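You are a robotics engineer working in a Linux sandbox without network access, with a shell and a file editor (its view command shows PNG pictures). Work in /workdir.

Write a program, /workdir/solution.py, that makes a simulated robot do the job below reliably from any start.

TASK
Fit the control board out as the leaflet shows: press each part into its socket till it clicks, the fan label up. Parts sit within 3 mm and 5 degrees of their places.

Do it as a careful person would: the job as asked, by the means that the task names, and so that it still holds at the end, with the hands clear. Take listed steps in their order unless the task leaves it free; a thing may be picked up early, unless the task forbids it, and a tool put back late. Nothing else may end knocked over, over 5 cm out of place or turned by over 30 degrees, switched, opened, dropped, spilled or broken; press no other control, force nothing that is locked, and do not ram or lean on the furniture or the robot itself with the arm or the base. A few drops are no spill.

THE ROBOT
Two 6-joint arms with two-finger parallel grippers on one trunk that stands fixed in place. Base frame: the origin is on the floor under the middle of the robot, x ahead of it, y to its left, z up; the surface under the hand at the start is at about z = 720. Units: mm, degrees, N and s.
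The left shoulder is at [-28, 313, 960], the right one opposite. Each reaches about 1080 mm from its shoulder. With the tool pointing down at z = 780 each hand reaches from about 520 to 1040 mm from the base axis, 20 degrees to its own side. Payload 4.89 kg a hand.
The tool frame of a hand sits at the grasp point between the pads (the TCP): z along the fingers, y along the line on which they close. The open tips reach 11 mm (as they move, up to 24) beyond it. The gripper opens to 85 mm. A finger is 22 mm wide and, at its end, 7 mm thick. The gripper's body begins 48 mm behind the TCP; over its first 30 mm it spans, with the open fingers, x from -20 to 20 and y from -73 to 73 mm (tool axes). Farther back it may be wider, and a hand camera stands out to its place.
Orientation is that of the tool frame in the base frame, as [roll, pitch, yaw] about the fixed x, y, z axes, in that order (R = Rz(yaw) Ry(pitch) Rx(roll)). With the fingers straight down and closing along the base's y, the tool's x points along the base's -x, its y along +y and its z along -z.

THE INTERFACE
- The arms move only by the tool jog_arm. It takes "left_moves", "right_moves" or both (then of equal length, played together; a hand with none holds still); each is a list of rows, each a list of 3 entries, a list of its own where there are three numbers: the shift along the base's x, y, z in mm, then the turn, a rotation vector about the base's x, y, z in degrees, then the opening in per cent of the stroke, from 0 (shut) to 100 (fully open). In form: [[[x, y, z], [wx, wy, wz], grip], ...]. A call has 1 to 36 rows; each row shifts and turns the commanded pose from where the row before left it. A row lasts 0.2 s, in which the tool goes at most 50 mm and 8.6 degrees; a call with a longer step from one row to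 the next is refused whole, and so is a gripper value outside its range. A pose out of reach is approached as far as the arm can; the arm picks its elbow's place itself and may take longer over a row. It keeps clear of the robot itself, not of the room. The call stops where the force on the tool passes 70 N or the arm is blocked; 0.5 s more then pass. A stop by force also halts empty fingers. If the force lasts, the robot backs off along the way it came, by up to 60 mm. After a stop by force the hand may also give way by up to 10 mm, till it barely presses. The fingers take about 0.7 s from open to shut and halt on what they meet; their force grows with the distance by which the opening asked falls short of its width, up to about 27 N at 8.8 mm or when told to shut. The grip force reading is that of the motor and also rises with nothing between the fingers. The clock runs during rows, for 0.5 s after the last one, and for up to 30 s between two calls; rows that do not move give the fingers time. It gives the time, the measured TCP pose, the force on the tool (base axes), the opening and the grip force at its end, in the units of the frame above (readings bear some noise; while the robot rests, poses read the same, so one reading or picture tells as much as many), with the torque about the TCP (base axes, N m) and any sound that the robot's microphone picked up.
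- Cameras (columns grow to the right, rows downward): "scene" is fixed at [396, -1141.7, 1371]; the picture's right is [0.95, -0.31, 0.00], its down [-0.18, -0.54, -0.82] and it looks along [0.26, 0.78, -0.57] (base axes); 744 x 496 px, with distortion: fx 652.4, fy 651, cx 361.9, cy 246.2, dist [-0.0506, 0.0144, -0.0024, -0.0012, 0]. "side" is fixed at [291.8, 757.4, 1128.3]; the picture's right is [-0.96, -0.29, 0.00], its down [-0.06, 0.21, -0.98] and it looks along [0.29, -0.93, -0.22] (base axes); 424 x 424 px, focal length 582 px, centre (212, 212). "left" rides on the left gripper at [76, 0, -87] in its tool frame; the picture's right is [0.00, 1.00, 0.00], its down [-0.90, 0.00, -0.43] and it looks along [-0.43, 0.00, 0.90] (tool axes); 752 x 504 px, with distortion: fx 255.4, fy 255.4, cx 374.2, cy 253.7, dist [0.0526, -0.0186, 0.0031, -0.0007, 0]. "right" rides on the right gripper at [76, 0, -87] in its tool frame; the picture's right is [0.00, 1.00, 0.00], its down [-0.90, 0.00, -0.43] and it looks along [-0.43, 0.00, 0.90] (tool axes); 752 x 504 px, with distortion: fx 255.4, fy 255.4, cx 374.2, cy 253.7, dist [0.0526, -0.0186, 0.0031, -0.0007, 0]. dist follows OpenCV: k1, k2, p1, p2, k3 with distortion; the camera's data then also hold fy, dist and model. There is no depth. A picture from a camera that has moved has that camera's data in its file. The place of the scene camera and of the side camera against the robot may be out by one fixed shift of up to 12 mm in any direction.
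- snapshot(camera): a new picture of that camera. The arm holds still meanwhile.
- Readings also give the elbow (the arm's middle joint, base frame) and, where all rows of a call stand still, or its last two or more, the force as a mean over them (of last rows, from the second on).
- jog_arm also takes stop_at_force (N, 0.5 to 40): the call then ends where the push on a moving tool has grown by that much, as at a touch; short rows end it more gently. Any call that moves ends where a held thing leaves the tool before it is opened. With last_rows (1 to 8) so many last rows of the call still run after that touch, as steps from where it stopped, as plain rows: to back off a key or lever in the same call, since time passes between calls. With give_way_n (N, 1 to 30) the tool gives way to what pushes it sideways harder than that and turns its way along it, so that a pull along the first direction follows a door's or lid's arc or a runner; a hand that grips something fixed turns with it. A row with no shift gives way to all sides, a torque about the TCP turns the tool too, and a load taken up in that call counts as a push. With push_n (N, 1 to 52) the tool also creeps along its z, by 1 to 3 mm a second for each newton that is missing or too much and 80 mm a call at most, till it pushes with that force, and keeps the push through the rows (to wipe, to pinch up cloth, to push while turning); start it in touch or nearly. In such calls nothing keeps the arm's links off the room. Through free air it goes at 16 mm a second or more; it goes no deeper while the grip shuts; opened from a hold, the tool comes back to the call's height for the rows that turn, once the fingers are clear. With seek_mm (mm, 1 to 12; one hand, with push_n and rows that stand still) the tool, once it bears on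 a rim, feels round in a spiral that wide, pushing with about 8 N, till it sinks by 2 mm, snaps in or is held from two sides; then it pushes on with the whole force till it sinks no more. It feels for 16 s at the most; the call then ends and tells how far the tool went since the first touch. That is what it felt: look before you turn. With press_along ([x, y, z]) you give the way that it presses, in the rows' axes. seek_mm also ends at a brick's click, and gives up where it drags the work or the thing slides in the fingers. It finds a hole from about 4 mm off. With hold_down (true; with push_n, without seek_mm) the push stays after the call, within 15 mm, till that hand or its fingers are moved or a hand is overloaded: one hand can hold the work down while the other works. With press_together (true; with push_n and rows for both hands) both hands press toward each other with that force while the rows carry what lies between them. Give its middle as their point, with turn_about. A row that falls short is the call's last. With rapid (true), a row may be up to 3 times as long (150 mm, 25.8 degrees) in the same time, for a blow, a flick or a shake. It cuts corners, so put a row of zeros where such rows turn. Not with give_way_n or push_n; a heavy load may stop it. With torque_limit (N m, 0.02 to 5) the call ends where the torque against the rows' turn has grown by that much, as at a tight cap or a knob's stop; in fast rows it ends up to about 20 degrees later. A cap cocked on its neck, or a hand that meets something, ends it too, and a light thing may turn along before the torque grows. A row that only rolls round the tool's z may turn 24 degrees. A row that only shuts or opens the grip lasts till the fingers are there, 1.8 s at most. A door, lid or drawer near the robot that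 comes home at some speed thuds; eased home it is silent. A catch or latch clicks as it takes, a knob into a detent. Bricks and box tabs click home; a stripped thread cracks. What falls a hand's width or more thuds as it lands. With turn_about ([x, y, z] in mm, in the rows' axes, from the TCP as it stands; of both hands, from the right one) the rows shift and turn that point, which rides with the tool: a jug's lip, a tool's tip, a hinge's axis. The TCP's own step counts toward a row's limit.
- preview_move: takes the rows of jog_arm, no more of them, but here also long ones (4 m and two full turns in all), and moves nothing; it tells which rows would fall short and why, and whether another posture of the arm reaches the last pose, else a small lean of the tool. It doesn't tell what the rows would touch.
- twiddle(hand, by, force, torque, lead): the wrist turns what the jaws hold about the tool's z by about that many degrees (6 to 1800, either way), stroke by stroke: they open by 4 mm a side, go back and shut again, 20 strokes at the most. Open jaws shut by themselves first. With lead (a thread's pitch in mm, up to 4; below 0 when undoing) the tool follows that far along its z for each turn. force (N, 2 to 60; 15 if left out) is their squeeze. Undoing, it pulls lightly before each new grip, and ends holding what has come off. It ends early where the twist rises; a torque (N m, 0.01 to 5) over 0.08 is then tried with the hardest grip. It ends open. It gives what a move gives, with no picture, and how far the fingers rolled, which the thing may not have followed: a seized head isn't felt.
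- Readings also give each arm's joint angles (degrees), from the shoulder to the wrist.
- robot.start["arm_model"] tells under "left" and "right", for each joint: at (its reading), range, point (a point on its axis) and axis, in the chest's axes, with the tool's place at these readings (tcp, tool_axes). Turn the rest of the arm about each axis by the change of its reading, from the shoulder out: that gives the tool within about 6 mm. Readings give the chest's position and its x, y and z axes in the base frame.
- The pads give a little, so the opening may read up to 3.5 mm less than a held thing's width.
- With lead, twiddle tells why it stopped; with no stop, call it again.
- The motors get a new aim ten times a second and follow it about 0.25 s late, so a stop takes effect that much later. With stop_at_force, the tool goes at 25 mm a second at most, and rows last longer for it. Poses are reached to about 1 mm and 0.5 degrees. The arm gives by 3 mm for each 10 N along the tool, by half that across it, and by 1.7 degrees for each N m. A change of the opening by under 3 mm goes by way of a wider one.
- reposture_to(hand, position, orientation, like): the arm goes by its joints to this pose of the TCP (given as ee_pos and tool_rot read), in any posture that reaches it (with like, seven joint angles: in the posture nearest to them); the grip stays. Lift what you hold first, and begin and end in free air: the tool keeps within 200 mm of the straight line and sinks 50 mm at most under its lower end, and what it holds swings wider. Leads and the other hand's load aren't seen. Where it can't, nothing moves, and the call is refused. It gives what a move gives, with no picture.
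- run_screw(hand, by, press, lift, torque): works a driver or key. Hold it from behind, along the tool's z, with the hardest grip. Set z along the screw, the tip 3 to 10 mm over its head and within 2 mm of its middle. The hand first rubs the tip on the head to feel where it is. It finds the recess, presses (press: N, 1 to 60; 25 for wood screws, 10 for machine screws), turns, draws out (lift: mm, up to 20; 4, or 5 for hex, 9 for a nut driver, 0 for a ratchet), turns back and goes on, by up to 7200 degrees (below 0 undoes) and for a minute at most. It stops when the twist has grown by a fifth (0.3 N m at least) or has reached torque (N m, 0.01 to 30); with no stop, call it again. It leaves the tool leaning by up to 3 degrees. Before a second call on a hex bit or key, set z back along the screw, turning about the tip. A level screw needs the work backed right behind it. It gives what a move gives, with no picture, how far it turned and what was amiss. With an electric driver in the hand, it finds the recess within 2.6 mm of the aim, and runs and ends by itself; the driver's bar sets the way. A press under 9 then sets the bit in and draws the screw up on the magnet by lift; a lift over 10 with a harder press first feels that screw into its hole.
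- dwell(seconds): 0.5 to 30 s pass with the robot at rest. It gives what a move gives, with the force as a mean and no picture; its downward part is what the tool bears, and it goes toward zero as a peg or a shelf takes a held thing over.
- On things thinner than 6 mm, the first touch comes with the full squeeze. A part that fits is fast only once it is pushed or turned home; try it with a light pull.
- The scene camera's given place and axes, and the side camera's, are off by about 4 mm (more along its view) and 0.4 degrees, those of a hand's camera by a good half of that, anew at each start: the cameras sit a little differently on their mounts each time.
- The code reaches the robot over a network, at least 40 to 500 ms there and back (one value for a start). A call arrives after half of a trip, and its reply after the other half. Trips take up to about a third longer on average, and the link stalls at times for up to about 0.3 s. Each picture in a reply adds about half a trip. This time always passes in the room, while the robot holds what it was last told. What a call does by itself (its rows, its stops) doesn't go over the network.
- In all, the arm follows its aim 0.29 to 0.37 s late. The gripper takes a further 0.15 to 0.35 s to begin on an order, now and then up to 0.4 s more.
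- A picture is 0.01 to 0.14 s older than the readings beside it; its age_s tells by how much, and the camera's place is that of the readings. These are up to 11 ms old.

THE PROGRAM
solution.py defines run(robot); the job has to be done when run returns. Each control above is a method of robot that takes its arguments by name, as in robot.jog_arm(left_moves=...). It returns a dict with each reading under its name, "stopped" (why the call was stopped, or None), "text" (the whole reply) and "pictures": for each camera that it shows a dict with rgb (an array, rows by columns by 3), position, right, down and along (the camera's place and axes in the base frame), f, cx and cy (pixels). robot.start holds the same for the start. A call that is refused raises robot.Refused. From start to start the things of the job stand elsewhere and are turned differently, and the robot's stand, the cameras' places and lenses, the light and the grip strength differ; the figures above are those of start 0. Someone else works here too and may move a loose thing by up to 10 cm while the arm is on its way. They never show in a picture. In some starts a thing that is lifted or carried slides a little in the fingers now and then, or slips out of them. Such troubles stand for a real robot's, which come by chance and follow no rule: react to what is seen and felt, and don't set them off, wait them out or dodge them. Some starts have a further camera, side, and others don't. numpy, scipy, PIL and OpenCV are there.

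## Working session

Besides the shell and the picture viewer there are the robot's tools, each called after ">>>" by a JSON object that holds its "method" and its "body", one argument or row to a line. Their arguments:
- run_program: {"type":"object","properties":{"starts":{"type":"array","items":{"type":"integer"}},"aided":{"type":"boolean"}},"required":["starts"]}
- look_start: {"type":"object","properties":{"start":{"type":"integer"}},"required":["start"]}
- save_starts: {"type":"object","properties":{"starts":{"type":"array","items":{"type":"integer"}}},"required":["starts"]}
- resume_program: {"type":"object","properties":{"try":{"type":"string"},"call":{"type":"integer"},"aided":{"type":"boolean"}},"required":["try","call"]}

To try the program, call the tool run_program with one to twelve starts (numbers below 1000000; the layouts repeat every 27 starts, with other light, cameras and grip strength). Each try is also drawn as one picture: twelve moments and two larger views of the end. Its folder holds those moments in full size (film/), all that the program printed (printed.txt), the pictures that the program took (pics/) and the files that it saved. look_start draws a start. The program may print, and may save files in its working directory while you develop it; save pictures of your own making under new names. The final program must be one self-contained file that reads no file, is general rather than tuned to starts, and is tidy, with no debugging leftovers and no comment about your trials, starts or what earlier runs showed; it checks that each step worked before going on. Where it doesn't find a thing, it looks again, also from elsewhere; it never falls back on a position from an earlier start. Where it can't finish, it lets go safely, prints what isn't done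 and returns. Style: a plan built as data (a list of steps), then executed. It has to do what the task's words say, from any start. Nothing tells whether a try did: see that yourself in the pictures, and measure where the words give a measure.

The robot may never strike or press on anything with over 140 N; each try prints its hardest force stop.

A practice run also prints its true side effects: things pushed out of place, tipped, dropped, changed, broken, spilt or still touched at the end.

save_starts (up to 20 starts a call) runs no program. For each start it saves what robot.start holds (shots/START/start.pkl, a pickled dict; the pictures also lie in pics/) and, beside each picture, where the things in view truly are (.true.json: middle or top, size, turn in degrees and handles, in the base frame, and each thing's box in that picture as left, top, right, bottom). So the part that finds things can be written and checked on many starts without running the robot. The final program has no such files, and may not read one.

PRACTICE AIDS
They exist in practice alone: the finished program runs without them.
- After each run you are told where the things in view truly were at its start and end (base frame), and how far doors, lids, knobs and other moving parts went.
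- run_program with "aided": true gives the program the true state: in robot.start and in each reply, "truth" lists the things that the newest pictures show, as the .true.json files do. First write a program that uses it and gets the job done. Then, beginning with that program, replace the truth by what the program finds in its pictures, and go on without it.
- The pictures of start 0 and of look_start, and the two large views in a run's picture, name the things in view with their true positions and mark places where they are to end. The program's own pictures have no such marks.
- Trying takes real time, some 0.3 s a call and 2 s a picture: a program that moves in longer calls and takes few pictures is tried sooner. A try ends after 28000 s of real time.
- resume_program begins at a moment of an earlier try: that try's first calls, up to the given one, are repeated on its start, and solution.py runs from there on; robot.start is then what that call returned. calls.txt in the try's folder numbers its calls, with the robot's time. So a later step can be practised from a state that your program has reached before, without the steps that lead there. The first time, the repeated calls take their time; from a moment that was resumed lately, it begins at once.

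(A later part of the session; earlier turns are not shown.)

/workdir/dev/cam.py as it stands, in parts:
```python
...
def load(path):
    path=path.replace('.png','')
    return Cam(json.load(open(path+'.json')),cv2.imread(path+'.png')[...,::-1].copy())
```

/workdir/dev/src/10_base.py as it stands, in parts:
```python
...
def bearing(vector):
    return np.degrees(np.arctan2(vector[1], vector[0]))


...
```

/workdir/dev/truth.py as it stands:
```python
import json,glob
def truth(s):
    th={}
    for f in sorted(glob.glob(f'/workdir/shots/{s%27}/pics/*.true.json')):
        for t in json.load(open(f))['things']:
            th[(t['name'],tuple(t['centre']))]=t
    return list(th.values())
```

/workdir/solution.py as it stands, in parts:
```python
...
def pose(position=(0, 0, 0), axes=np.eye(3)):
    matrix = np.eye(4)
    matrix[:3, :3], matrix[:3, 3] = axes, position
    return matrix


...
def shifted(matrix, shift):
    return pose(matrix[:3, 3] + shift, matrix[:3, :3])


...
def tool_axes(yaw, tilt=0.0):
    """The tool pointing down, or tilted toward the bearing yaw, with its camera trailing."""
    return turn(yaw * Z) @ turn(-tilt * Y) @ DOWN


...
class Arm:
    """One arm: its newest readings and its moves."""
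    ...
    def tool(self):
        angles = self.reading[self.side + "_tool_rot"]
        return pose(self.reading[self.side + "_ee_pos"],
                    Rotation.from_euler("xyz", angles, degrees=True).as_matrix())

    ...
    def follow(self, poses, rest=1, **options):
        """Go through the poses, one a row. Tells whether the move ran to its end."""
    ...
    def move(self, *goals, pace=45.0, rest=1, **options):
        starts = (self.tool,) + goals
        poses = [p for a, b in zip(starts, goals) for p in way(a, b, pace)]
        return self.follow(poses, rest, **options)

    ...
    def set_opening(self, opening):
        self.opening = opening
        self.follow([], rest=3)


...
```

```bash
cd /workdir/dev/src; cat 80_bench.py
```

```text
# ------------------------------------------------------------------ what is known of the bench

SURE, LIKELY, FAINT = 0.52, 0.45, 0.3
RELEASE = 7.0
TRAVEL_HEIGHT = 64.0


@dataclass(eq=False)
class Part:
    """A part that has been found, the views that it was found in, and how well it matched them."""
    kind: Kind
    pose: np.ndarray
    score: float
    views: list
    seated: bool = False

    @property
    def middle(self):
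        return transform(self.pose, self.kind.shape.middle)

    @property
    def standing(self):
        return angle_between(self.pose[:3, 2], Z) < 8

    @property
    def boxes(self):
        return [box(piece.corners.min(0), piece.corners.max(0), self.pose) for piece in self.kind.pieces]

    @property
    def body(self):
        corners = np.concatenate([solid.corners for solid in self.kind.solids])
        return box(corners.min(0), corners.max(0), self.pose)


class Bench:
    """The board, the parts found so far, and the choice of grips and places among them."""

    def __init__(self, board):
        self.board, self.parts = board, []
        self.on_board, self.beside, self.screens = ([(board @ frame, half) for frame, half in boxes]
                                                    for boxes in (BOARD_BOXES, NEIGHBOURS, LEAFLETS))

    def obstacles(self, without=None):
        return self.on_board + self.beside + [b for part in self.parts if part is not without for b in part.boxes]

    def loose(self, kind):
        return [part for part in self.parts if part.kind is kind and not part.seated]

    def missing(self, kind):
        return sum(step.kind is kind for step in PLAN) - sum(part.kind is kind for part in self.parts)

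    def vacant(self, point):
        return gaps(point[None], self.beside + [part.body for part in self.parts])[0] > 3

    def over_board(self, point):
        return (np.abs(transform(inverse(self.board), point)[:2] - BOARD_MIDDLE) < BOARD_HALF).all()

    # -------------------------------------------------------------- reading views

    def discover(self, kind, views, middle, reach):
        """Add the missing parts of a kind that the views clearly show resting as usual."""
        spots = colour_spots(kind, kind.colours[:1], views, middle, reach, [6 if kind.lying else 14])
        spots = [spot for spot in spots if self.vacant(spot) and not self.over_board(spot)]
        found = []
        for spot in spots[:self.missing(kind) + 6]:
            seen_in = best_views(views, spot)
            found.append(Part(kind, *match_resting(kind, spot, seen_in, [kind.usual]), seen_in))
        for part in sorted(found, key=lambda part: -part.score):
            if part.score > SURE and self.missing(kind) and self.vacant(part.middle):
                self.parts.append(part)

    def forget_moved(self, views):
        """Drop the loose parts that the views show to be gone, and give their kinds."""
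        gone = []
        for part in self.parts:
            seen_in = [view for view in best_views(views, part.middle) if clearness(view, part.middle) > 0.002]
            if seen_in and not part.seated and refine(part.kind.shape, part.pose, seen_in, ON_TABLE / 3)[1] < FAINT:
                gone.append(part)
        self.parts = [part for part in self.parts if part not in gone]
        return {part.kind for part in gone}

    def recognise(self, kind, spot, views):
        """The part of a kind that best explains a spot, however it lies."""
        views = best_views(views, spot)
        where, value = match_tumbled(kind, spot, views)
        matches = [(where, value - 0.03)]
        if not self.over_board(spot):
            matches.append(match_resting(kind, spot, views, [axes for axes, _ in kind.rests]))
        part = Part(kind, *best_of(matches), views)
        if kind.round and not part.standing:
            part.pose = part.pose @ upright(0, 0, 0, bearing(part.pose[2]) + 90 - kind.jaws[0])
        return part

    def guesses(self, kind, views, middle, reach):
        """What may be a missing part of a kind, the best first."""
        views, found = [view.without(self.parts) for view in views], []
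        spots = colour_spots(kind, kind.colours, views, middle, reach, steps(7, 52, 9))
        for spot in [spot for spot in spots if self.vacant(spot)][:6]:
            if not any(part.score > SURE + 0.05 for part in found):
                found.append(self.recognise(kind, spot, views))
        return sorted((part for part in found if part.score > FAINT and self.vacant(part.middle)),
                      key=lambda part: -part.score)

    # -------------------------------------------------------------- finding room for the hand

    def route(self, start, goal, opening, load, held):
        """Poses to go by from one to another, clear of everything, with a load's corners in the tool's frame."""
        boxes = self.obstacles(held)

        def lifted(tool):
            lowest = min(height_over_table(tool, opening), transform(tool, load)[:, 2].min() - TABLE)
            return shifted(tool, max(0, TRAVEL_HEIGHT - lowest) * Z)

        def gap(tool):
            return min(clearance(tool, opening, boxes), gaps(transform(tool, load), boxes).min())

        def check(by):
            least = min(gap(tool) for a, b in zip(by, by[1:]) for tool in way(a, b, 20))
            return 100 * max(0, wanted - least), by

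        if distance(start, goal) < 12 and angle_from(start, goal) < 12:
            return [goal]
        first, last = lifted(start), lifted(goal)
        wanted = min(10, gap(first), gap(last))
        detours = [np.array(shift) for shift in ((0, 0, 0), (0, 0, 50), (-70, 0, 20), (-150, 0, 50))]
        routes = [[first, shifted(first, out), shifted(last, back), last] for out, back in product(detours, repeat=2)]
        return cheapest([(sum(map(distance, by, by[1:])), by) for by in routes], check)[1] + [goal]

    def viewpoint(self, point, yaw, tilt, back):
        """The free pose, nearest to a yaw, a tilt and a distance, from which to look at a point; or None."""
        boxes = self.obstacles()

        def check(tool):
            sight = np.linspace(point, transform(tool, CAMERA_PLACE), 12)[2:]
            return clearance(tool, STROKE, boxes) > 12 and gaps(sight, self.beside).min() > 0 and (0, tool)

        options = [(abs(turned) + 2 * abs(leant) + farther,
                    backed(pose(point, tool_axes(yaw + turned, tilt + leant)), back + farther))
                   for turned, leant, farther in product(range(-180, 180, 20), range(-30, 41, 10), (0, 50, 110))]
        found = cheapest(options, check)
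        return found and found[1]

    def low_viewpoints(self, part):
        """Two free poses, well apart, from which the camera sees under a standing part."""
        boxes, foot = self.obstacles(part), part.pose[:3, 3]

        def check(yaw):
            tool = pose(foot + 48 * Z, tool_axes(yaw, 45))
            sight = np.linspace(foot + 3 * Z, transform(tool, CAMERA_PLACE), 30)
            return clearance(tool, STROKE, boxes) > 6 and gaps(sight, boxes).min() > 3 and (0, tool)

        free = [(yaw, found[1]) for yaw in range(-135, 136, 15) if (found := check(yaw))]
        pairs = [(abs(b - a - 60) + 0.1 * abs(a + b), [one, other])
                 for (a, one), (b, other) in product(free, repeat=2) if 30 <= b - a <= 150]
        return cheapest(pairs)[1] if pairs else []

    def seat_for(self, step, grip, boxes):
        """The best of the socket's equal seats for a part so held, as (cost, seat), or None."""
        def check(seat):
            tool = seat @ grip.tool
            sagged = pose(tool[:3, 3], turn(0.25 * swing(-Z, tool[:3, 2])) @ tool[:3, :3])
            tools = [tool, shifted(sagged, 5 * Z), backed(tool, 25), shifted(tool, 15 * Z)]
            return crowding(tools, grip.width + RELEASE, boxes, seat)

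        seats = [self.board @ upright(*step.place, yaw) for yaw in np.arange(0, 360, 360 / step.kind.fold)]
        return cheapest([(0.003 * abs(arm_posture(seat @ grip.tool)[1]), seat) for seat in seats], check)

    def rest_for(self, part, step, grip, boxes):
        """The best free place to put down a part so held, as (cost, pose), or None.

        From there it must be possible to go on: into the socket, or else to the part's usual rest.
        """
        def room(option):
            tools = [backed(option[0] @ grip.tool, back) for back in (0, 25, HOVER)]
            return crowding(tools, grip.width + 13, boxes, option)

        def onward(option):
            rest, usual = option
            if usual:
                upright_rest = resting(kind, transform(rest, kind.shape.middle), settled(kind, rest[:3, :3]))
                return self.straight_in(step, upright_rest, boxes) and (0, rest)
            grips = ((0, g) for g in flat_grips(kind, rest) if any(way[2] for way in ways_down(kind, g)))
            return (not grip.flat or best_grip(rest, grips, boxes, lambda _: (0,))) and (0, rest)

        kind = part.kind
        spots = transform(self.board, list(product(steps(-200, 260, 23), steps(-250, -140, 22), [-8])))
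        space, reach = gaps(spots, boxes), np.linalg.norm((spots - SHOULDER)[:, :2], axis=1)
        costs = (0.1 * np.maximum(75 - space, 0) + 0.01 * np.abs(reach - 600)
                 + 0.002 * np.linalg.norm(spots - part.middle, axis=1))
        free = [k for k in np.argsort(costs) if space[k] > kind.shape.radius + 12][:8]
        ways = ways_down(kind, grip) if grip.flat else [(0, part.pose[:3, :3], False)]
        rests = [(cost + costs[k], resting(kind, spots[k], turn(yaw * Z) @ axes), usual)
                 for cost, axes, usual in ways for k in free for yaw in range(0, 360, 30)]
        return cheapest([(cost + 0.003 * abs(arm_posture(rest @ grip.tool)[1]), (rest, usual))
                         for cost, rest, usual in rests], room, onward)

    def straight_in(self, step, where, boxes):
        """The best grip that takes a part from a pose right into its socket, or None."""
        grips = [(0.1 * grip.tilt, grip) for grip in flat_grips(step.kind, where, 45 if step.kind.lying else 0)]
        return best_grip(where, grips, boxes, lambda grip: self.seat_for(step, grip, boxes))

    def grip_for(self, part, step, direct=True):
        """How to take a part: the grip, the opening before it, and whether it can go straight in."""
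        boxes = self.obstacles(part)
        if best := direct and self.straight_in(step, part.pose, boxes):
            return *best[1], True

        def onward(grip):
            return self.rest_for(part, step, grip, boxes) and (0,)

        flat = [(way[0], grip) for grip in flat_grips(part.kind, part.pose) for way in ways_down(part.kind, grip)]
        best = (best_grip(part.pose, flat, boxes, onward)
                or best_grip(part.pose, [(0, grip) for grip in pinches(part.kind, part.pose)], boxes, onward))
        if not best:
            raise Setback(f"there is no way to take the {part.kind.name} where it lies")
        return *best[1], False
```

```bash
cd /workdir/dev/src; cat 90_job.py; cat ../harness.py
```

```text
# ------------------------------------------------------------------ doing the job

TRIES = 20
LIGHT_SQUEEZE = 3.5
PUSHES = (20, 26)
OVERVIEWS = [pose((600, -430, 1080), tool_axes(0, 12)), pose((520, -620, 1080), tool_axes(10, 15)),
             pose((650, -250, 1080), tool_axes(-10, 15))]
BOARD_VIEWS = [(0, 35, 113, 0), (-40, 0, 98, 80), (40, 0, 98, -80)]
BENCH_VIEWS = [(230, -170), (0, -170), (-230, -170), (-230, 50), (-300, 170), (0, 70), (230, 70)]
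BENCH_REACH = 480
KINDS = sorted({step.kind for step in PLAN}, key=lambda kind: -kind.shape.radius)


@dataclass
class Hold:
    """A part between the pads: its pose in the tool's frame as reckoned, and as the camera sees it."""
    part: Part
    grip: Grip
    width: float
    pose: np.ndarray
    seen: np.ndarray


class Job:
    """The right arm at work on the bench."""

    def __init__(self, robot):
        self.robot, self.arm = robot, Arm(robot, "right")
        self.tool_from_camera, self.mount, self.grey = None, np.zeros(6), np.full(3, 160)
        self.bench, self.held, self.last_known = None, None, None

    # -------------------------------------------------------------- moving and looking

    def look(self):
        picture = self.robot.snapshot(camera="right")["pictures"]["right"]
        if self.tool_from_camera is None:
            self.tool_from_camera = inverse(camera_pose(picture)) @ self.arm.tool
        return View(picture, camera_pose(picture) @ self.tool_from_camera, self.arm.width,
                    self.mount, self.grey, self.bench.screens if self.bench else [])

    def travel(self, goal):
        arm, hold = self.arm, self.held
        load = transform(hold.pose, hold.part.kind.corners) if hold else np.zeros((1, 3))
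        by = self.bench.route(arm.tool, goal, min(max(arm.width, arm.opening), STROKE), load, hold and hold.part)
        arrived = arm.move(*by, pace=32 if hold else 45, rest=2)
        self.check_held()
        if not arrived or distance(arm.tool, goal) > 8:
            raise Setback(f"the hand did not get where it should ({arm.reading['stopped']})")

    def look_from(self, tools):
        """Views from those of some poses that the hand gets to."""
        self.arm.opening, views = STROKE, []
        for tool in tools:
            if tool is not None:
                with suppress(Setback):
                    self.travel(tool)
                    views.append(self.look())
        return views

    def look_round(self, point):
        return self.look_from(self.bench.viewpoint(point, yaw, tilt, 90) for yaw, tilt in ((-90, 10), (0, -10), (90, 10)))

    def look_over_bench(self, yaw):
        points = transform(self.bench.board, [(x, y, TABLE - BOARD_TOP) for x, y in BENCH_VIEWS])
        return self.look_from(self.bench.viewpoint(point, yaw, 0, 180) for point in points)

    # -------------------------------------------------------------- finding things

    def park_left_arm(self):
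        left = Arm(self.robot, "left")
        goal = pose((450, 250, 1080), left.tool[:3, :3])
        left.follow([shifted(left.tool, share * (goal - left.tool)[:3, 3]) for share in np.linspace(0, 1, 15)[1:]])

    def survey(self):
        """Find the board, set the camera right by it, and find the parts."""
        for tool in OVERVIEWS:
            self.bench = None
            self.arm.move(tool, rest=4)
            view = self.look()
            if (board := spot_board(view)) is None:
                continue
            self.bench, self.grey = Bench(board), table_grey(view, board)
            views = self.look_from(board @ pose((x, y, z), tool_axes(90 + yaw)) for x, y, z, yaw in BOARD_VIEWS)
            views += self.look_over_bench(0)
            board, self.mount, shares = fit_board(views, align_outlines(views[0], board), self.mount)
            note("board", board[:2, 3], bearing(board[:, 0]), self.mount, np.array(shares))
            if sum(share > 0.3 for share in shares) >= 3:
                self.bench = Bench(board)
                for kind in KINDS:
                    self.bench.discover(kind, views, board[:3, 3], BENCH_REACH)
                note("survey", [(k.name, self.bench.missing(k)) for k in KINDS if self.bench.missing(k)], min(p.score for p in self.bench.parts))
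                for kind in filter(self.bench.missing, KINDS):
                    self.search(kind, None)
                return
        raise Failed("the board was not found")

    def sweeps(self, near):
        """Ever wider looks: the views of each, and the middle and the reach of what they cover."""
        if near is not None:
            yield self.look_round(near), near, 160
        for yaw in (0, -80, 80):
            yield self.look_over_bench(yaw), self.bench.board[:3, 3], BENCH_REACH

    def search(self, kind, near):
        """Look for a missing part until it is found, and note what else has moved."""
        bench = self.bench
        for views, middle, reach in filter(lambda sweep: sweep[0], self.sweeps(near)):
            for other in bench.forget_moved(views) | {other for other in KINDS if bench.missing(other)}:
                note("rediscover", other.name)
                if other is not kind:
                    bench.discover(other, views, middle, reach)
            for part in bench.guesses(kind, views, middle, reach)[:2]:
                note("guess", part.middle, part.score)
                if middle is not near or np.linalg.norm((part.middle - near)[:2]) > 30:
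                    closer = [view.without(bench.parts) for view in self.look_round(part.middle)]
                    part = bench.recognise(kind, part.middle, closer + part.views)
                note("found", kind.name, part.middle, "tilt", angle_between(part.pose[:3, 2], Z), part.score)
                if part.score > LIKELY and bench.vacant(part.middle):
                    bench.parts.append(part)
                    return

    def forget(self, part, near):
        """Give up what was known of a part, but for where to look for it."""
        self.bench.parts.remove(part)
        self.held, self.last_known = None, near

    def lose(self, part, near, why):
        self.forget(part, near)
        raise Setback(why)

    def confirm(self, part):
        """From just over a part, see that it is still there, and exactly how it lies."""
        view, kind = self.look(), part.kind
        where, value = refine(kind.shape, part.pose, [view], ON_TABLE)
        note("confirm", round(value, 2), round(part.score, 2), round(distance(where, part.pose), 1))
        if value < 0.72 * part.score or distance(where, part.pose) > 5:
            self.lose(part, part.middle, f"the {kind.name} is not where it was")
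        unmoved = distance(where, part.pose) < 2.5 and angle_from(where, part.pose) < 6
        part.views = [view] + (part.views[:3] if unmoved else [])
        matches = [refine(kind.shape, where, part.views, ON_TABLE / 2)]
        if not self.bench.over_board(part.middle):
            matches.append(match_resting(kind, part.middle, part.views, [kind.usual]))
        if not part.standing:
            leaning, value = refine(kind.shape, where, part.views, ANY_WAY)
            matches.append((leaning, value - 0.03))
        note("matches", *[f"{s:.3f}/{np.linalg.norm(turn_vector(w @ inverse(where))):.0f}" for w, s in matches])
        part.pose = refine(kind.shape, best_of(matches)[0], [view], ON_TABLE / 2)[0]

    def read(self, part):
        """Find out which way round a standing part is. Tells whether that is clear."""
        if not part.standing:
            return True
        if part.kind.round and part.kind.pins:
            if views := self.look_from(self.bench.low_viewpoints(part)):
                part.pose = pin_yaw(part.kind, part.pose, views)
            return bool(views)
        part.pose, lead = read_marks(part.kind, part.pose, part.views)
        if lead < 0.25:
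            note("marks", lead)
            part.views = self.look_round(part.middle) + part.views
            part.pose, lead = read_marks(part.kind, part.pose, part.views)
        note("marks", lead)
        return lead > 0.1

    # -------------------------------------------------------------- handling a part

    def take(self, part, step):
        """Pick a part up. Tells whether it can go straight into its socket."""
        arm, name = self.arm, part.kind.name
        grip, arm.opening, _ = self.bench.grip_for(part, step)
        self.travel(backed(part.pose @ grip.tool, HOVER))
        self.confirm(part)
        grip, opening, direct = self.bench.grip_for(part, step, self.read(part))
        goal, arm.opening = part.pose @ grip.tool, opening
        note("take", part.kind.name, part.middle, "w", grip.width, opening, "tilt", tilt_of(goal), direct, grip.flat)
        self.travel(backed(goal, HOVER))
        if not (arm.move(backed(goal, 4), stop_at_force=6) and arm.move(goal, stop_at_force=6)):
            self.withdraw()
            self.lose(part, part.middle, f"something is in the way at the {name}")
        arm.set_opening(0)
        note("closed", arm.width)
        if not (-4.5 < arm.width - grip.width < 2 if grip.flat else arm.width > 5):
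            arm.set_opening(opening)
            self.withdraw()
            self.lose(part, part.middle, f"the fingers did not close well on the {name}")
        in_hand = pose((inverse(arm.tool) @ goal)[:3, 3] * (1, 0, 1)) @ inverse(grip.tool)
        self.held = Hold(part, grip, arm.width, in_hand, in_hand)
        arm.set_opening(arm.width - LIGHT_SQUEEZE)
        self.held.seen = self.sight_held()[0]
        arm.move(shifted(arm.tool, 12 * Z), pace=6, rest=0)
        self.check_held()
        return direct

    def check_held(self):
        hold = self.held
        if hold and (self.arm.width < hold.width - 2.2 or "left the tool" in self.arm.reading["text"]):
            under = np.r_[self.arm.tool[:2, 3], BOARD_TOP]
            self.withdraw()
            self.lose(hold.part, under, f"the {hold.part.kind.name} slipped out of the fingers")

    def sight_held(self):
        """Where the camera sees the held part in the tool's frame, and how much better that fits than before."""
        view, shape = self.look(), self.held.part.kind.shape
        x, y, z = view.tool[:3, :3].T
        before = view.tool @ self.held.seen
        where, value = refine(shape, before, [view], np.array([[*2 * x, 0, 0, 0], [*2 * z, 0, 0, 0], [0, 0, 0, *6 * y]]))
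        note("hold", round(score(shape, before, [view]), 3), round(value, 3), view.tool[:3, :3].T @ (transform(where, shape.middle) - transform(before, shape.middle)), turn_vector(where @ inverse(before)) @ y)
        return inverse(view.tool) @ where, value - score(shape, before, [view])

    def allow_for_slide(self):
        hold, (seen, gain) = self.held, self.sight_held()
        if gain > 0.15:
            hold.pose, hold.seen = seen @ inverse(hold.seen) @ hold.pose, seen

    def withdraw(self):
        self.arm.move(backed(self.arm.tool, HOVER), pace=15, rest=2)

    def release(self, play):
        """Open the fingers and draw back. Gives the part that was held."""
        hold, self.held = self.held, None
        hold.part.pose = self.arm.tool @ hold.pose
        self.arm.set_opening(hold.width + 2 + play)
        self.withdraw()
        return hold.part

    def set_down(self, depth):
        """Lower the held part until it rests on something, and let go of it."""
        self.arm.move(shifted(self.arm.tool, -depth * Z), stop_at_force=3, pace=3)
        self.check_held()
        part = self.release(13)
        self.forget(part, part.middle)

    def put_aside(self, step):
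        """Put the held part on a free place, to take it anew."""
        hold = self.held
        found = self.bench.rest_for(hold.part, step, hold.grip, self.bench.obstacles(hold.part))
        goal = (found[1] if found else hold.part.pose) @ hold.grip.tool
        note("put down", goal[:3, 3], tilt_of(goal), "part tilt", angle_between((goal @ hold.pose)[:3, 2], Z))
        self.travel(shifted(goal, 15 * Z))
        self.set_down(self.arm.tool[2, 3] - goal[2, 3] + 0.5)

    def insert(self, step):
        """Bring the held part over its socket and press it in. Tells whether it clicked."""
        arm, hold = self.arm, self.held
        seat = self.bench.seat_for(step, hold.grip, self.bench.obstacles(hold.part))[1]
        above = shifted(seat, (step.entry + 2.5 - step.place[2]) * Z)
        self.travel(shifted(above, 12 * Z) @ inverse(hold.pose))
        for push in PUSHES:
            self.allow_for_slide()
            goal, clicks = above @ inverse(hold.pose), arm.clicks
            if (arm.move(shifted(goal, 6 * Z), stop_at_force=4, rest=0)
                    and arm.move(goal, stop_at_force=4, pace=3, rest=0)):
                arm.settle(goal)
            self.check_held()
            arm.set_opening(0)
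            arm.follow([], rest=3, push_n=push, seek_mm=3, press_along=[0, 0, -1])
            note("pressed", (inverse(seat) @ arm.tool @ hold.pose)[:3, 3], arm.clicks > clicks)
            if arm.clicks > clicks:
                self.release(RELEASE)
                hold.part.pose, hold.part.views, hold.part.seated = seat, [], True
                note("seated", *[round(x, 2) for v in [self.look()] for w, s in [refine(step.kind.shape, seat, [v], ON_TABLE / 2)] for x in (s, distance(w, seat))])
                return True
            self.check_held()
            arm.set_opening(hold.width - LIGHT_SQUEEZE)
            arm.move(shifted(goal, 12 * Z), pace=5, rest=2)
            self.check_held()
        return False

    # -------------------------------------------------------------- the steps

    def choose(self, kind):
        """The loose part of a kind to take next: one that lies on the board, else the one with most room."""
        bench, near, self.last_known = self.bench, self.last_known, None
        if near is not None or not bench.loose(kind):
            self.search(kind, near)
        if not bench.loose(kind):
            raise Failed(f"no loose {kind.name} was found")
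        return max(bench.loose(kind), key=lambda part: (bench.over_board(part.middle),
                                                        gaps(part.middle[None], bench.obstacles(part))[0]))

    def do(self, step):
        why = "it did not click"
        for _ in range(TRIES):
            try:
                if self.take(self.choose(step.kind), step) and self.insert(step):
                    return
                self.put_aside(step)
            except Setback as setback:
                why = str(setback)
                note("setback", why)
                with suppress(Setback):
                    if self.held:
                        self.set_down(self.arm.tool[2, 3] - TABLE)
        raise Failed(why)


def run(robot):
    job = Job(robot)
    job.park_left_arm()
    job.survey()
    for step in PLAN:
        note("==", step.socket)
        try:
            job.do(step)
        except Failed as failure:
            print(f"Not done: the {step.kind.name} is not on {step.socket}: {failure}.")
    job.travel(OVERVIEWS[0])


# ---- development harness
import pickle as _pickle, time as _time, resource as _res
LOG = []; CALLS = []; SPY = None
np.set_printoptions(suppress=True, linewidth=220, precision=2)
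def note(*a):
    CALLS.append('    # ' + ' '.join(f'{x:.2f}' if isinstance(x, (float, np.floating)) else str(x) for x in a))
    if a[0] in ('==', 'setback'): _dump()
def _dump():
    _pickle.dump(LOG, open('log.pkl', 'wb'))
    if JOB and JOB.bench:
        _pickle.dump((JOB.bench.board, JOB.mount, JOB.grey, JOB.tool_from_camera), open('cal.pkl', 'wb'))
        _pickle.dump([(p.kind.name, p.pose.copy(), p.seated) for p in JOB.bench.parts], open('parts.pkl', 'wb'))
    open('trace.txt', 'w').write('\n'.join(CALLS) + f'\nmem {_res.getrusage(0).ru_maxrss // 1024}\n')
class _Spy:
    def __init__(s, robot): s._r = robot; s.start = robot.start; s.Refused = robot.Refused; s.n = 0; s.last = robot.start
    def __getattr__(s, name):
        def call(**k):
            r = getattr(s._r, name)(**k); s.n += 1
            if name == 'snapshot':
                held = JOB.held if JOB else None
                LOG.append(dict(n=s.n, pic={a: b for a, b in r['pictures'][k['camera']].items() if a != 'rgb'}, cam=k['camera'], truth=r.get('truth'),
                                held=held and (held.part.kind.name, held.pose.copy()),
                                parts=JOB and JOB.bench and [(p.kind.name, p.pose.copy(), p.seated) for p in JOB.bench.parts],
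                                read={a: b for a, b in s.last.items() if a not in ('pictures', 'truth', 'arm_model')}))
                CALLS.append(f"{s.n} picture {len(LOG) - 1}")
            elif name != 'preview_move':
                s.last = r
                extra = [l[:200] for l in r['text'].split('\n') if not l.startswith(('left_', 'right_', 'time_s', 'chest', 'right joints', 'left joints', 'stops so far', 'truth', 'stopped'))]
                opts = {a: b for a, b in k.items() if not a.endswith('moves')}
                CALLS.append(f"{s.n} t={r['time_s']} {r['right_ee_pos']} {r['right_tool_rot']} F{r['right_contact_force']} w{r['right_grip_width']} {opts or ''} {r['stopped'] or ''} {' | '.join(extra)}")
            return r
        return call
JOB = None
_init = Job.__init__
def _spy_init(self, robot):
    global JOB
    _init(self, robot); JOB = self
Job.__init__ = _spy_init
_run = run
def run(robot):
    global SPY
    SPY = _Spy(robot); t0 = _time.time()
    try:
        _run(SPY)
    finally:
        _dump()
        print('real', round(_time.time() - t0), 'cpu', round(_time.process_time()), 'mem', _res.getrusage(0).ru_maxrss // 1024, '|', '; '.join(c[14:].replace('the ','').replace(' out of fingers','') for c in CALLS if c.startswith('    # setback'))[:500])
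```

```bash
cd /workdir; ls runs | tail -20; ls runs/019_start12 runs/019_start4 | head -60; tail -5 runs/019_start12/calls.txt; tail -5 runs/019_start4/calls.txt; tail -3 runs/019_start5/calls.txt; cat runs/019_start12/printed.txt; cat dev/lib.py dev/h1.py dev/sum.sh dev/ed.py dev/chaos.sh dev/t_chaos.py
```

```text
011_start39
011_start41
011_start43
012_start0
013_start0
014_start0
015_start0
016_start0
017_start1
017_start12
017_start14
017_start3
018_start2
019_start1
019_start12
019_start3
019_start4
019_start5
019_start6
020_start5
runs/019_start12:
calls.txt
film
film.png
pics
printed.txt
solution.py

runs/019_start4:
calls.txt
film
film.png
pics
printed.txt
solution.py
308 701.1 s snapshot
309 706.0 s jog_arm
310 706.2 s snapshot
311 712.2 s jog_arm
312 715.3 s jog_arm
389 949.5 s jog_arm
390 952.0 s jog_arm
391 952.3 s snapshot
392 957.4 s jog_arm
393 957.8 s snapshot
import glob,pickle,sys,time,json
exec(''.join(open(f).read() for f in sorted(glob.glob('/workdir/dev/src/*.py'))))
np.set_printoptions(suppress=True,linewidth=220,precision=2)
from truth import truth
def note(*a): pass
def load_run(path,mount=np.zeros(6),grey=(160,160,160)):
    path='/workdir/runs/'+path
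    L=pickle.load(open(path+'/log.pkl','rb')); V=[]
    files=sorted((f for f in glob.glob(path+'/pics/*.png') if not f.split('/')[-1].startswith('000_')),key=lambda f:int(f.split('/')[-1].split('_')[0]))
    for k,e in enumerate(L):
        if 'rgb' not in e['pic']:
            e['pic']['rgb']=cv2.imread(files[k])[...,::-1].copy()
        class Rb: start=e['read']
        a=Arm(Rb,'right'); v=View(e['pic'],a.tool,a.width,mount,grey,[]); v.truth=e['truth']; v.n=e.get('n'); v.tag=e.get('tag'); V.append(v)
    return V
def montage(ims,cols,path='/workdir/pics/t.png',f=1):
    ims=[np.ascontiguousarray(i) for i in ims]; ims+=[ims[0]*0]*(-len(ims)%cols)
    im=np.vstack([np.hstack(ims[i:i+cols]) for i in range(0,len(ims),cols)])
    cv2.imwrite(path,cv2.resize(im,None,fx=f,fy=f,interpolation=cv2.INTER_AREA if f<1 else cv2.INTER_CUBIC)[...,::-1])
SURV=sorted(p.split('/')[-1] for p in glob.glob('/workdir/runs/011_*'))
NAMES={'controller module':CONTROLLER,'motor driver':DRIVER,'relay':RELAY,'terminal plug':PLUG,'fuse':FUSE,'display module':DISPLAY,'radio module':RADIO,'buzzer':BUZZER,'push-on knob':KNOB,'cooling fan':FAN}
def true_pose(t):
    k=NAMES[t['name']]; R=turn(t['yaw']*Z)@turn(t['tilt']*X)
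    c=np.array(t['centre'],float)
    if t['tilt']==0: return k,pose((c[0],c[1],t['foot_top_z'][0]),R)
    return k,pose(c-R@k.shape.middle,R)

def overlay(v,k,T,size=200,half=None,col=(255,0,255)):
    sh=k.shape; c=v.project(transform(T,sh.middle)); h=(half or sh.radius*1.5)*v.scale(T[:3,3]); f=size/2/h
    im=cv2.warpAffine(v.rgb,np.array([[f,0,size/2-c[0]*f],[0,f,size/2-c[1]*f]]),(size,size),flags=cv2.INTER_CUBIC); im=(255*(im/255.)**.7).astype(np.uint8)
    w=sh.weights(transform(inverse(T),v.eye)[None])[1][0]
    for p in (v.project(transform(T,sh.edges[w>0]))-c)*f+size/2: cv2.circle(im,(int(p[0]*4),int(p[1]*4)),4,col,-1,cv2.LINE_AA,2)
    return np.ascontiguousarray(im[::-1,::-1])
def label(im,s): cv2.putText(im,s,(2,12),0,.42,(255,255,0),1,cv2.LINE_AA); return im
def load_survey(r):
    b,m=pickle.load(open('/workdir/dev/cal.pkl','rb'))[r]; V=load_run(r,m); g=table_grey(V[0],b)
    sc=Bench(b).screens
    for v in V[1:]: v.screens=sc
    for v in V: v.grey=g
    return b,V
KN={k.name:k for k in NAMES.values()}
def load_job(r):
    b,m,g,tfc=pickle.load(open(f'/workdir/runs/{r}/cal.pkl','rb')); V=load_run(r,m,g); L=pickle.load(open(f'/workdir/runs/{r}/log.pkl','rb'))
    sc=Bench(b).screens
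    for v,e in zip(V,L): v.screens=sc; v.tool=v.given@tfc; v.held=e.get('held'); v.parts=e.get('parts')
    return b,V
def things(v):
    t=v.truth
    return [] if not t else (t['things'] if isinstance(t,dict) else t)
from lib import *
# in-hand data set: (kind, hold, reference view, later view, true shift, true tilt)
D=[]
for r in ['019_start1','019_start3','019_start6','020_start5','018_start2']:
    b,V=load_job(r); ref=None
    for i,v in enumerate(V):
        if not v.held: continue
        k=KN[v.held[0]]
        if not V[i-1].held: ref=v; continue
        T=v.tool@ref.held[1]; mid=transform(T,k.shape.middle)
        t=min([t for t in things(v) if NAMES.get(t['name']) is k],key=lambda t:np.linalg.norm(t['centre']-mid))
        d=(t['centre']-mid)@v.tool[:3,:3]
        D.append((r,v.n,k.name,ref.held[1],ref,v,d,t['tilt']))
        if np.abs(d).max()>2 or t['tilt']>2: print(r,v.n,k.name,d,t['tilt'])
    last=[v for v in V if v.truth][-8:]
    tl={(t['name'][:6],tuple(t['centre'])):t['tilt'] for v in last for t in things(v) if t['name'] in NAMES and t['centre'][2]>741 and t['tilt']}
    print(r,'tilts',tl)
print(len(D)); pickle.dump(D,open('/tmp/D.pkl','wb'))
#!/bin/sh
# sum.sh run [from to] : compact notes
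awk -v a="== ${2:-}" -v b="== ${3:-zzz}" 'BEGIN{f=(a=="== ")} index($0,a){f=1} f&&index($0,b){exit} f' /workdir/runs/$1/trace.txt | grep -E "^    #" | grep -v "${X:-marks\|closed\|rediscover}" | cut -c7-130 | awk '{printf "%s%s", $0, (/^seated/||/^setback/||/^put/||/^chaos/||/^survey/)?"\n":" | "}' | sed 's/  */ /g; s/\[ /[/g; s/ \]/]/g; s/\(\.[0-9]\)[0-9]\([] ]\)/\1\2/g' | cut -c1-${W:-420}
def sub(f,a,b,n=1):
    s=open('/workdir/dev/src/'+f).read(); assert a in s,(f,a); open('/workdir/dev/src/'+f,'w').write(s.replace(a,b) if n==0 else s.replace(a,b,n))
def between(f,a,b,new):
    s=open('/workdir/dev/src/'+f).read(); i=s.index(a); j=s.index(b,i) if b else len(s); open('/workdir/dev/src/'+f,'w').write(s[:i]+new+s[j:])
#!/bin/sh
# chaos.sh seed p
cd /workdir/dev; (echo; echo "CHAOS_SEED, CHAOS_P = $1, $2"; cat t_chaos.py) > /tmp/chaos.py; ./build.sh /tmp/chaos.py


# ---- practice only: drop each part once on its way
import random as _random, os as _os
TRIES = 8
_rng = _random.Random(CHAOS_SEED); _todo = {}
_move = Arm.move
def _chaos_move(self, *goals, pace=45.0, rest=1, **options):
    if pace == 32 and JOB.held and _todo.pop('drop', None):
        poses = [p for a, b in zip((self.tool,) + goals, goals) for p in way(a, b, pace)]
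        k = min(len(poses), max(1, int(len(poses) * _rng.uniform(0.15, 1.15)))); keep = self.opening
        if not self.follow(poses[:k], 0): return False
        self.opening = keep + 14
        self.follow(poses[k:k + 4], 2); self.set_opening(keep); self.follow([], 2)
        note('chaos drop', self.tool[:3, 3]); return False
    return _move(self, *goals, pace=pace, rest=rest, **options)
Arm.move = _chaos_move
_do = Job.do
def _chaos_do(self, step):
    _todo['drop'] = _rng.random() < CHAOS_P
    return _do(self, step)
Job.do = _chaos_dotail: cannot open 'runs/019_start5/calls.txt' for reading: No such file or directory
```

```bash
cd /workdir; awk '/== RF/{f=1} /== BZ/{f=0} f' runs/019_start6/trace.txt | cut -c1-260; ls runs/019_start6 runs/019_start6/film
```

```text
    # == RF
367 t=847.6 [685.2, -524.4, 810.8] [179.9, 0.0, 166.8] F[0.2, -0.3, 0.2] w28.8   
368 picture 89
    # confirm 0.71 0.72 0.40
    # matches 0.724/2 0.724/2
    # marks 1.75
    # take radio [ 686.84 -523.3   729.5 ] w 16.00 29.00 tilt 0.00 True True
369 t=849.8 [687.4, -523.1, 811.7] [179.9, 0.0, 164.5] F[0.0, 0.4, 0.3] w28.8   
370 t=852.8 [688.4, -523.7, 760.3] [179.9, 0.0, 164.5] F[0.2, -1.1, 0.6] w28.8 {'stop_at_force': 6}  
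371 t=853.9 [687.5, -523.1, 756.5] [-179.6, -0.1, 164.0] F[-0.1, 0.5, 0.6] w28.8 {'stop_at_force': 6}  
372 t=855.8 [686.6, -522.4, 756.2] [-179.6, -0.1, 164.0] F[-0.1, 0.2, -0.1] w16.0   
    # closed 16.00
373 t=857.1 [686.6, -522.4, 756.1] [-179.6, -0.1, 164.0] F[-0.5, 1.0, 0.4] w16.0   
374 picture 90
    # hold 0.73 0.73 [-1.78  0.    2.72] -0.31
375 t=858.8 [686.7, -522.4, 768.6] [-179.6, -0.1, 164.0] F[-0.2, -0.6, -0.2] w16.0   
376 t=865.3 [532.5, -593.1, 789.0] [179.8, -0.1, -90.0] F[0.2, -0.1, -0.3] w16.0   
377 picture 91
    # hold 0.50 0.67 [-0.68 -0.    4.06] 8.97
378 t=867.1 [534.0, -601.0, 788.6] [-179.8, 9.4, -90.0] F[-0.1, 0.0, 0.9] w16.0 {'stop_at_force': 4}  
379 t=868.8 [534.8, -599.9, 781.9] [-180.0, 8.9, -90.0] F[0.3, 0.5, -0.5] w16.0 {'stop_at_force': 4}  
380 t=869.6 [533.6, -600.1, 781.8] [-180.0, 8.9, -90.0] F[-0.1, 0.7, -0.4] w16.0   
381 t=871.4 [533.7, -600.1, 781.8] [-180.0, 8.9, -90.0] F[0.4, 0.4, 0.3] w16.0   
382 t=875.1 [533.1, -600.1, 771.7] [-179.8, 9.7, -90.0] F[-0.4, 0.6, 1.6] w16.0 {'push_n': 20, 'seek_mm': 3, 'press_along': [0, 0, -1]} stopped in row 3 (right hand): it sank and bears again, or is held from two sides; the commanded pose is now the measured on
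    # pressed [-0.46 -0.4  -0.61] True
383 t=876.8 [533.1, -600.1, 771.7] [-179.8, 9.7, -90.0] F[0.1, -0.9, 0.4] w24.8   
384 t=879.1 [534.1, -609.6, 826.1] [-179.8, 9.7, -90.0] F[-0.3, 0.0, 0.3] w24.8   
385 picture 92
    # seated 0.65 2.13
runs/019_start6:
cal.pkl
calls.txt
film
film.png
log.pkl
pics
printed.txt
solution.py
trace.txt

runs/019_start6/film:
00_0s.png
01_29s.png
02_85s.png
03_119s.png
04_173s.png
05_220s.png
06_347s.png
07_447s.png
08_615s.png
09_766s.png
10_1004s.png
11_1060s.png
```

```bash
cd /workdir/dev; python3 h1.py; grep -h "# hold" ../runs/019_start[136]/trace.txt ../runs/020_start5/trace.txt | awk 'NR%1==0' | awk '{d=$4-$3; if (d>0.1) print}' | wc -l
```

```text
019_start1 tilts {('fuse', (683.0, -436.0, 747.0)): 1, ('radio ', (683.0, -344.0, 742.0)): 1}
019_start3 35 controller [1.24 0.11 3.45] 0
019_start3 tilts {('fuse', (683.0, -436.0, 747.0)): 1}
019_start6 34 controller [-0.18 -0.23  2.59] 2
019_start6 131 relay [-0.72 -0.06 -7.94] 179
019_start6 139 relay [-0.65 -0.23 -8.35] 179
019_start6 377 radio [0.2  0.61 2.4 ] 0
019_start6 tilts {('contro', (587.0, -511.0, 743.0)): 1, ('fuse', (533.0, -686.0, 747.0)): 1, ('radio ', (533.0, -595.0, 743.0)): 10, ('push-o', (534.0, -552.0, 774.0)): 1, ('coolin', (588.0, -627.0, 792.0)): 1}
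020_start5 tilts {('fuse', (583.0, -436.0, 747.0)): 1}
018_start2 74 controller [-0.33  0.66 -1.3 ] 3
018_start2 tilts {('contro', (737.0, -361.0, 743.0)): 1, ('fuse', (683.0, -536.0, 747.0)): 1, ('radio ', (683.0, -444.0, 742.0)): 1}
84
13
```

```bash
cd /workdir/dev; cat > t_press.py <<'EOF'


def run(robot):
    arm = Arm(robot, "right")
    def tr(tag):
        r = robot.snapshot(camera="right")
        t = r.get("truth"); t = t["things"] if isinstance(t, dict) else t
        print(tag, arm.tool[:3, 3], [(x["name"], x["centre"], x["tilt"], x["yaw"]) for x in t if x["name"].startswith("radio")])
    tr("before")
    arm.set_opening(0)
    top = 732 + 1 + 19
    goal = pose((533, -595, top + 24 + 4), tool_axes(-90))
    arm.move(shifted(goal, 30 * Z), rest=2)
    arm.move(goal, stop_at_force=4)
    tr("over")
    for f in (10, 20, 30):
        arm.follow([], rest=5, push_n=f)
        print(arm.reading["text"][-400:])
        tr(f)
    arm.move(shifted(goal, 40 * Z), rest=2)
    tr("after")
EOF
cat src/*.py t_press.py > ../solution.py; echo "def note(*a): pass" >> ../solution.py; sed -n 383,386p ../runs/019_start6/calls.txt
```

```text
383 876.8 s jog_arm
384 879.1 s jog_arm
385 879.1 s snapshot
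386 886.4 s jog_arm
```

>>> {"method": "resume_program", "body": {
  "try": "019_start6",
  "call": 385,
  "aided": true
}}

```text
start 6: the program ran to its end; ended at 898 s after 13 calls; force stops 0; side effects: none; picture: runs/021_start6/film.png
truly, at the start (base frame, mm): controller module middle [519.0, -302.0, 729.0], turned -31.0 degrees; motor driver middle [450.0, -606.0, 731.0], turned 155.0 degrees; motor driver middle [546.0, -381.0, 731.0], turned 163.0 degrees; motor driver middle [549.0, -436.0, 731.0], turned -9.0 degrees; relay middle [694.0, -462.0, 732.0], turned -47.0 degrees; relay middle [280.0, -555.0, 732.0], turned -100.0 degrees; terminal plug middle [476.0, -669.0, 731.0], turned 163.0 degrees; terminal plug middle [590.0, -729.0, 731.0], turned -14.0 degrees; terminal plug middle [375.0, -651.0, 731.0], turned -95.0 degrees; fuse middle [593.0, -441.0, 724.0], turned 178.0 degrees; fuse middle [745.0, -314.0, 724.0], turned 74.0 degrees; display module middle [481.0, -378.0, 729.0], turned -170.0 degrees; radio module middle [687.0, -523.0, 729.0], turned 166.0 degrees; buzzer middle [549.0, -797.0, 730.0], turned 31.0 degrees; push-on knob middle [612.0, -816.0, 728.0], turned 51.0 degrees; cooling fan middle [362.0, -549.0, 727.0], turned -31.0 degrees
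truly, at the end (base frame, mm): controller module middle [587.0, -511.0, 743.0], turned -90.0 degrees; motor driver middle [589.0, -586.0, 745.0], turned -90.0 degrees; motor driver middle [589.0, -626.0, 745.0], turned -90.0 degrees; motor driver middle [589.0, -666.0, 745.0], turned -91.0 degrees; relay middle [639.0, -534.0, 746.0], turned -90.0 degrees; relay middle [639.0, -492.0, 746.0], turned -90.0 degrees; terminal plug middle [637.0, -626.0, 744.0], turned 90.0 degrees; terminal plug middle [637.0, -666.0, 744.0], turned 90.0 degrees; terminal plug middle [637.0, -586.0, 744.0], turned -90.0 degrees; fuse middle [533.0, -686.0, 747.0], turned 90.0 degrees; fuse middle [533.0, -640.0, 747.0], turned 90.0 degrees; display module middle [535.0, -502.0, 743.0], turned -90.0 degrees; radio module middle [533.0, -594.0, 741.0], turned -90.0 degrees; buzzer middle [549.0, -797.0, 730.0], turned 31.0 degrees; push-on knob middle [612.0, -816.0, 728.0], turned 51.0 degrees; cooling fan middle [362.0, -549.0, 727.0], turned -31.0 degrees
before [ 534.2 -609.7  826.1] [('radio module', [533.0, -595.0, 743.0], 10, -90.0)]
over [ 530.6 -594.8  779.5] [('radio module', [533.0, -595.0, 743.0], 10, -90.0)]
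]
right_mean force: [-1.24, 3.64, 7.22]
right_ft_torque: [0.22, 0.04, 0.02]
right_grip_width: 0.0
right_grip_force: 27.7
right_joint angles: [-35.8, 24.1, 0.0, 123.3, 147.0, 89.8, 54.1]
right_elbow: [206.7, -516.2, 1346.2]
right joints allow a turn about the tool's z of: [120.0, -230.0]
chest position: [-0.3, 0.5, 960.0]
chest axes: [[1.0, 0.0, 0.0002], [0.0, 1.0, -0.0003], [-0.0002, 0.0003, 1.0]]
10 [ 530.9 -592.8  775.9] [('radio module', [533.0, -594.0, 742.0], 2, -90.0)]
]
right_mean force: [-2.5, 7.77, 17.43]
right_ft_torque: [0.25, 0.06, 0.03]
right_grip_width: 0.0
right_grip_force: 27.5
right_joint angles: [-35.8, 24.2, 0.0, 123.4, 147.3, 89.7, 54.0]
right_elbow: [206.7, -516.2, 1346.2]
right joints allow a turn about the tool's z of: [120.0, -230.0]
chest position: [-0.4, 0.7, 960.0]
chest axes: [[1.0, 0.0, 0.0004], [0.0, 1.0, -0.0006], [-0.0004, 0.0006, 1.0]]
20 [ 530.7 -592.8  774.3] [('radio module', [533.0, -594.0, 741.0], 1, -90.0)]
]
right_mean force: [-4.26, 9.03, 27.54]
right_ft_torque: [0.22, 0.09, 0.0]
right_grip_width: 0.0
right_grip_force: 27.9
right_joint angles: [-35.8, 24.3, 0.0, 123.4, 147.5, 89.7, 54.0]
right_elbow: [205.8, -517.8, 1347.1]
right joints allow a turn about the tool's z of: [120.0, -230.0]
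chest position: [-0.5, 0.6, 960.0]
chest axes: [[1.0, 0.0, 0.0006], [0.0, 1.0, -0.0007], [-0.0006, 0.0007, 1.0]]
30 [ 530.7 -592.7  774. ] [('radio module', [533.0, -594.0, 741.0], 1, -90.0)]
after [ 533.5 -597.3  809.3] [('radio module', [533.0, -594.0, 741.0], 0, -90.0)]
```

```bash
cd /workdir/dev; cat > g1.py <<'EOF'
from lib import *
for r in ['017_start1','017_start3','017_start12','017_start14','018_start2','019_start1','019_start3','019_start6','020_start5']:
    try: L=pickle.load(open(f'/workdir/runs/{r}/log.pkl','rb'))
    except Exception as e: print(r,e); continue
    print(r)
    last=None
    for e in L:
        t=e['truth']; t=[] if not t else (t['things'] if isinstance(t,dict) else t)
        b=[x for x in t if x['name']=='buzzer']
        h=e.get('held')
        if not b: continue
        b=b[0]
        class Rb: start=e['read']
        a=Arm(Rb,'right')
        est=[bearing(p[1][:,0]) for p in (e.get('parts') or []) if p[0]=='buzzer']
        if h and h[0]=='buzzer':
            T=a.tool@h[1]; print('   held n',e['n'],'true',b['yaw'],b['tilt'],'believed %.1f'%bearing(T[:,0]),'tool yaw %.1f'%bearing(a.tool[:,0]),'w',a.width)
        elif last!=(b['yaw'],b['centre']): print('   n',e.get('n'),b['centre'],b['yaw'],b['tilt'])
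        last=(b['yaw'],b['centre'])
EOF
python3 g1.py; python3 - <<'EOF'
import json
t=json.load(open('/workdir/shots/0/pics/000_right.true.json'))
t=t['things'] if isinstance(t,dict) else t
for x in t:
    if x['name'] in('buzzer','push-on knob'): print(x)
EOF
```

```text
017_start1
   n 3 [697.0, -592.0, 730.0] -179.0 0
   held n 507 true 88.0 1 believed 90.5 tool yaw 79.2 w 21.5
   n 515 [741.0, -450.0, 744.0] 88.0 0
017_start3
   n 3 [831.0, -590.0, 730.0] 171.0 0
   held n 740 true 91.0 0 believed 90.4 tool yaw 79.1 w 21.4
   n 751 [741.0, -450.0, 744.0] 90.0 0
017_start12
   n 3 [455.0, -391.0, 730.0] 44.0 0
017_start14
   n 3 [685.0, -299.0, 730.0] 107.0 0
   held n 313 true 92.0 1 believed 90.1 tool yaw 101.4 w 21.6
   n 322 [891.0, -500.0, 744.0] 91.0 0
018_start2
   n 3 [764.0, -680.0, 730.0] -74.0 0
   held n 713 true -74.0 0 believed 135.0 tool yaw 146.3 w 22.0
   n 721 [717.0, -631.0, 730.0] 175.0 180
   held n 740 true 176.0 180 believed 175.0 tool yaw 149.7 w 21.5
   n 747 [594.0, -683.0, 731.0] 176.0 180
   held n 760 true 177.0 179 believed -175.7 tool yaw -7.1 w 22.0
   n 767 [587.0, -689.0, 731.0] 38.0 91
   held n 779 true 38.0 91 believed 39.4 tool yaw 128.8 w 21.7
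   n 786 [592.0, -683.0, 730.0] 86.0 0
   held n 802 true 86.0 0 believed 89.4 tool yaw 100.6 w 22.0
   held n 805 true 87.0 0 believed 89.8 tool yaw 101.1 w 22.0
   n 812 [741.0, -550.0, 744.0] 87.0 0
019_start1
   n 3 [697.0, -592.0, 730.0] -179.0 0
   held n 345 true -179.0 0 believed 7.5 tool yaw 176.2 w 21.4
   held n 348 true 84.0 1 believed -89.8 tool yaw 79.0 w 21.4
   n 355 [741.0, -450.0, 744.0] 86.0 0
019_start3
   n 3 [831.0, -590.0, 730.0] 171.0 0
   held n 385 true 171.0 1 believed 161.7 tool yaw 173.0 w 22.0
   held n 388 true 99.0 1 believed 89.8 tool yaw 101.1 w 22.0
   n 396 [741.0, -450.0, 745.0] 96.0 0
019_start6
   n 3 [549.0, -797.0, 730.0] 31.0 0
   held n 397 true 31.0 0 believed 25.3 tool yaw -165.9 w 21.8
   n 402 [550.0, -796.0, 730.0] 22.0 0
   held n 418 true 22.0 0 believed 30.0 tool yaw 41.3 w 21.9
   held n 421 true 82.0 1 believed 90.1 tool yaw 101.3 w 21.9
   n 428 [591.0, -700.0, 744.0] 85.0 0
020_start5
   n 3 [419.0, -523.0, 730.0] 76.0 0
   held n 325 true 76.0 1 believed 78.6 tool yaw 89.8 w 21.6
   held n 328 true 87.0 0 believed 89.9 tool yaw 101.1 w 21.6
   n 336 [641.0, -450.0, 744.0] 87.0 0
{'name': 'buzzer', 'centre': [844.0, -739.0, 730.0], 'size': [22.0, 22.0, 21.0], 'yaw': 137.0, 'tilt': 0, 'foot_top_z': [720.0, 741.0], 'box': [275, 386, 288, 403]}
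{'name': 'push-on knob', 'centre': [807.0, -206.0, 728.0], 'size': [20.0, 20.0, 17.0], 'yaw': 45.0, 'tilt': 0, 'foot_top_z': [720.0, 737.0]}
```

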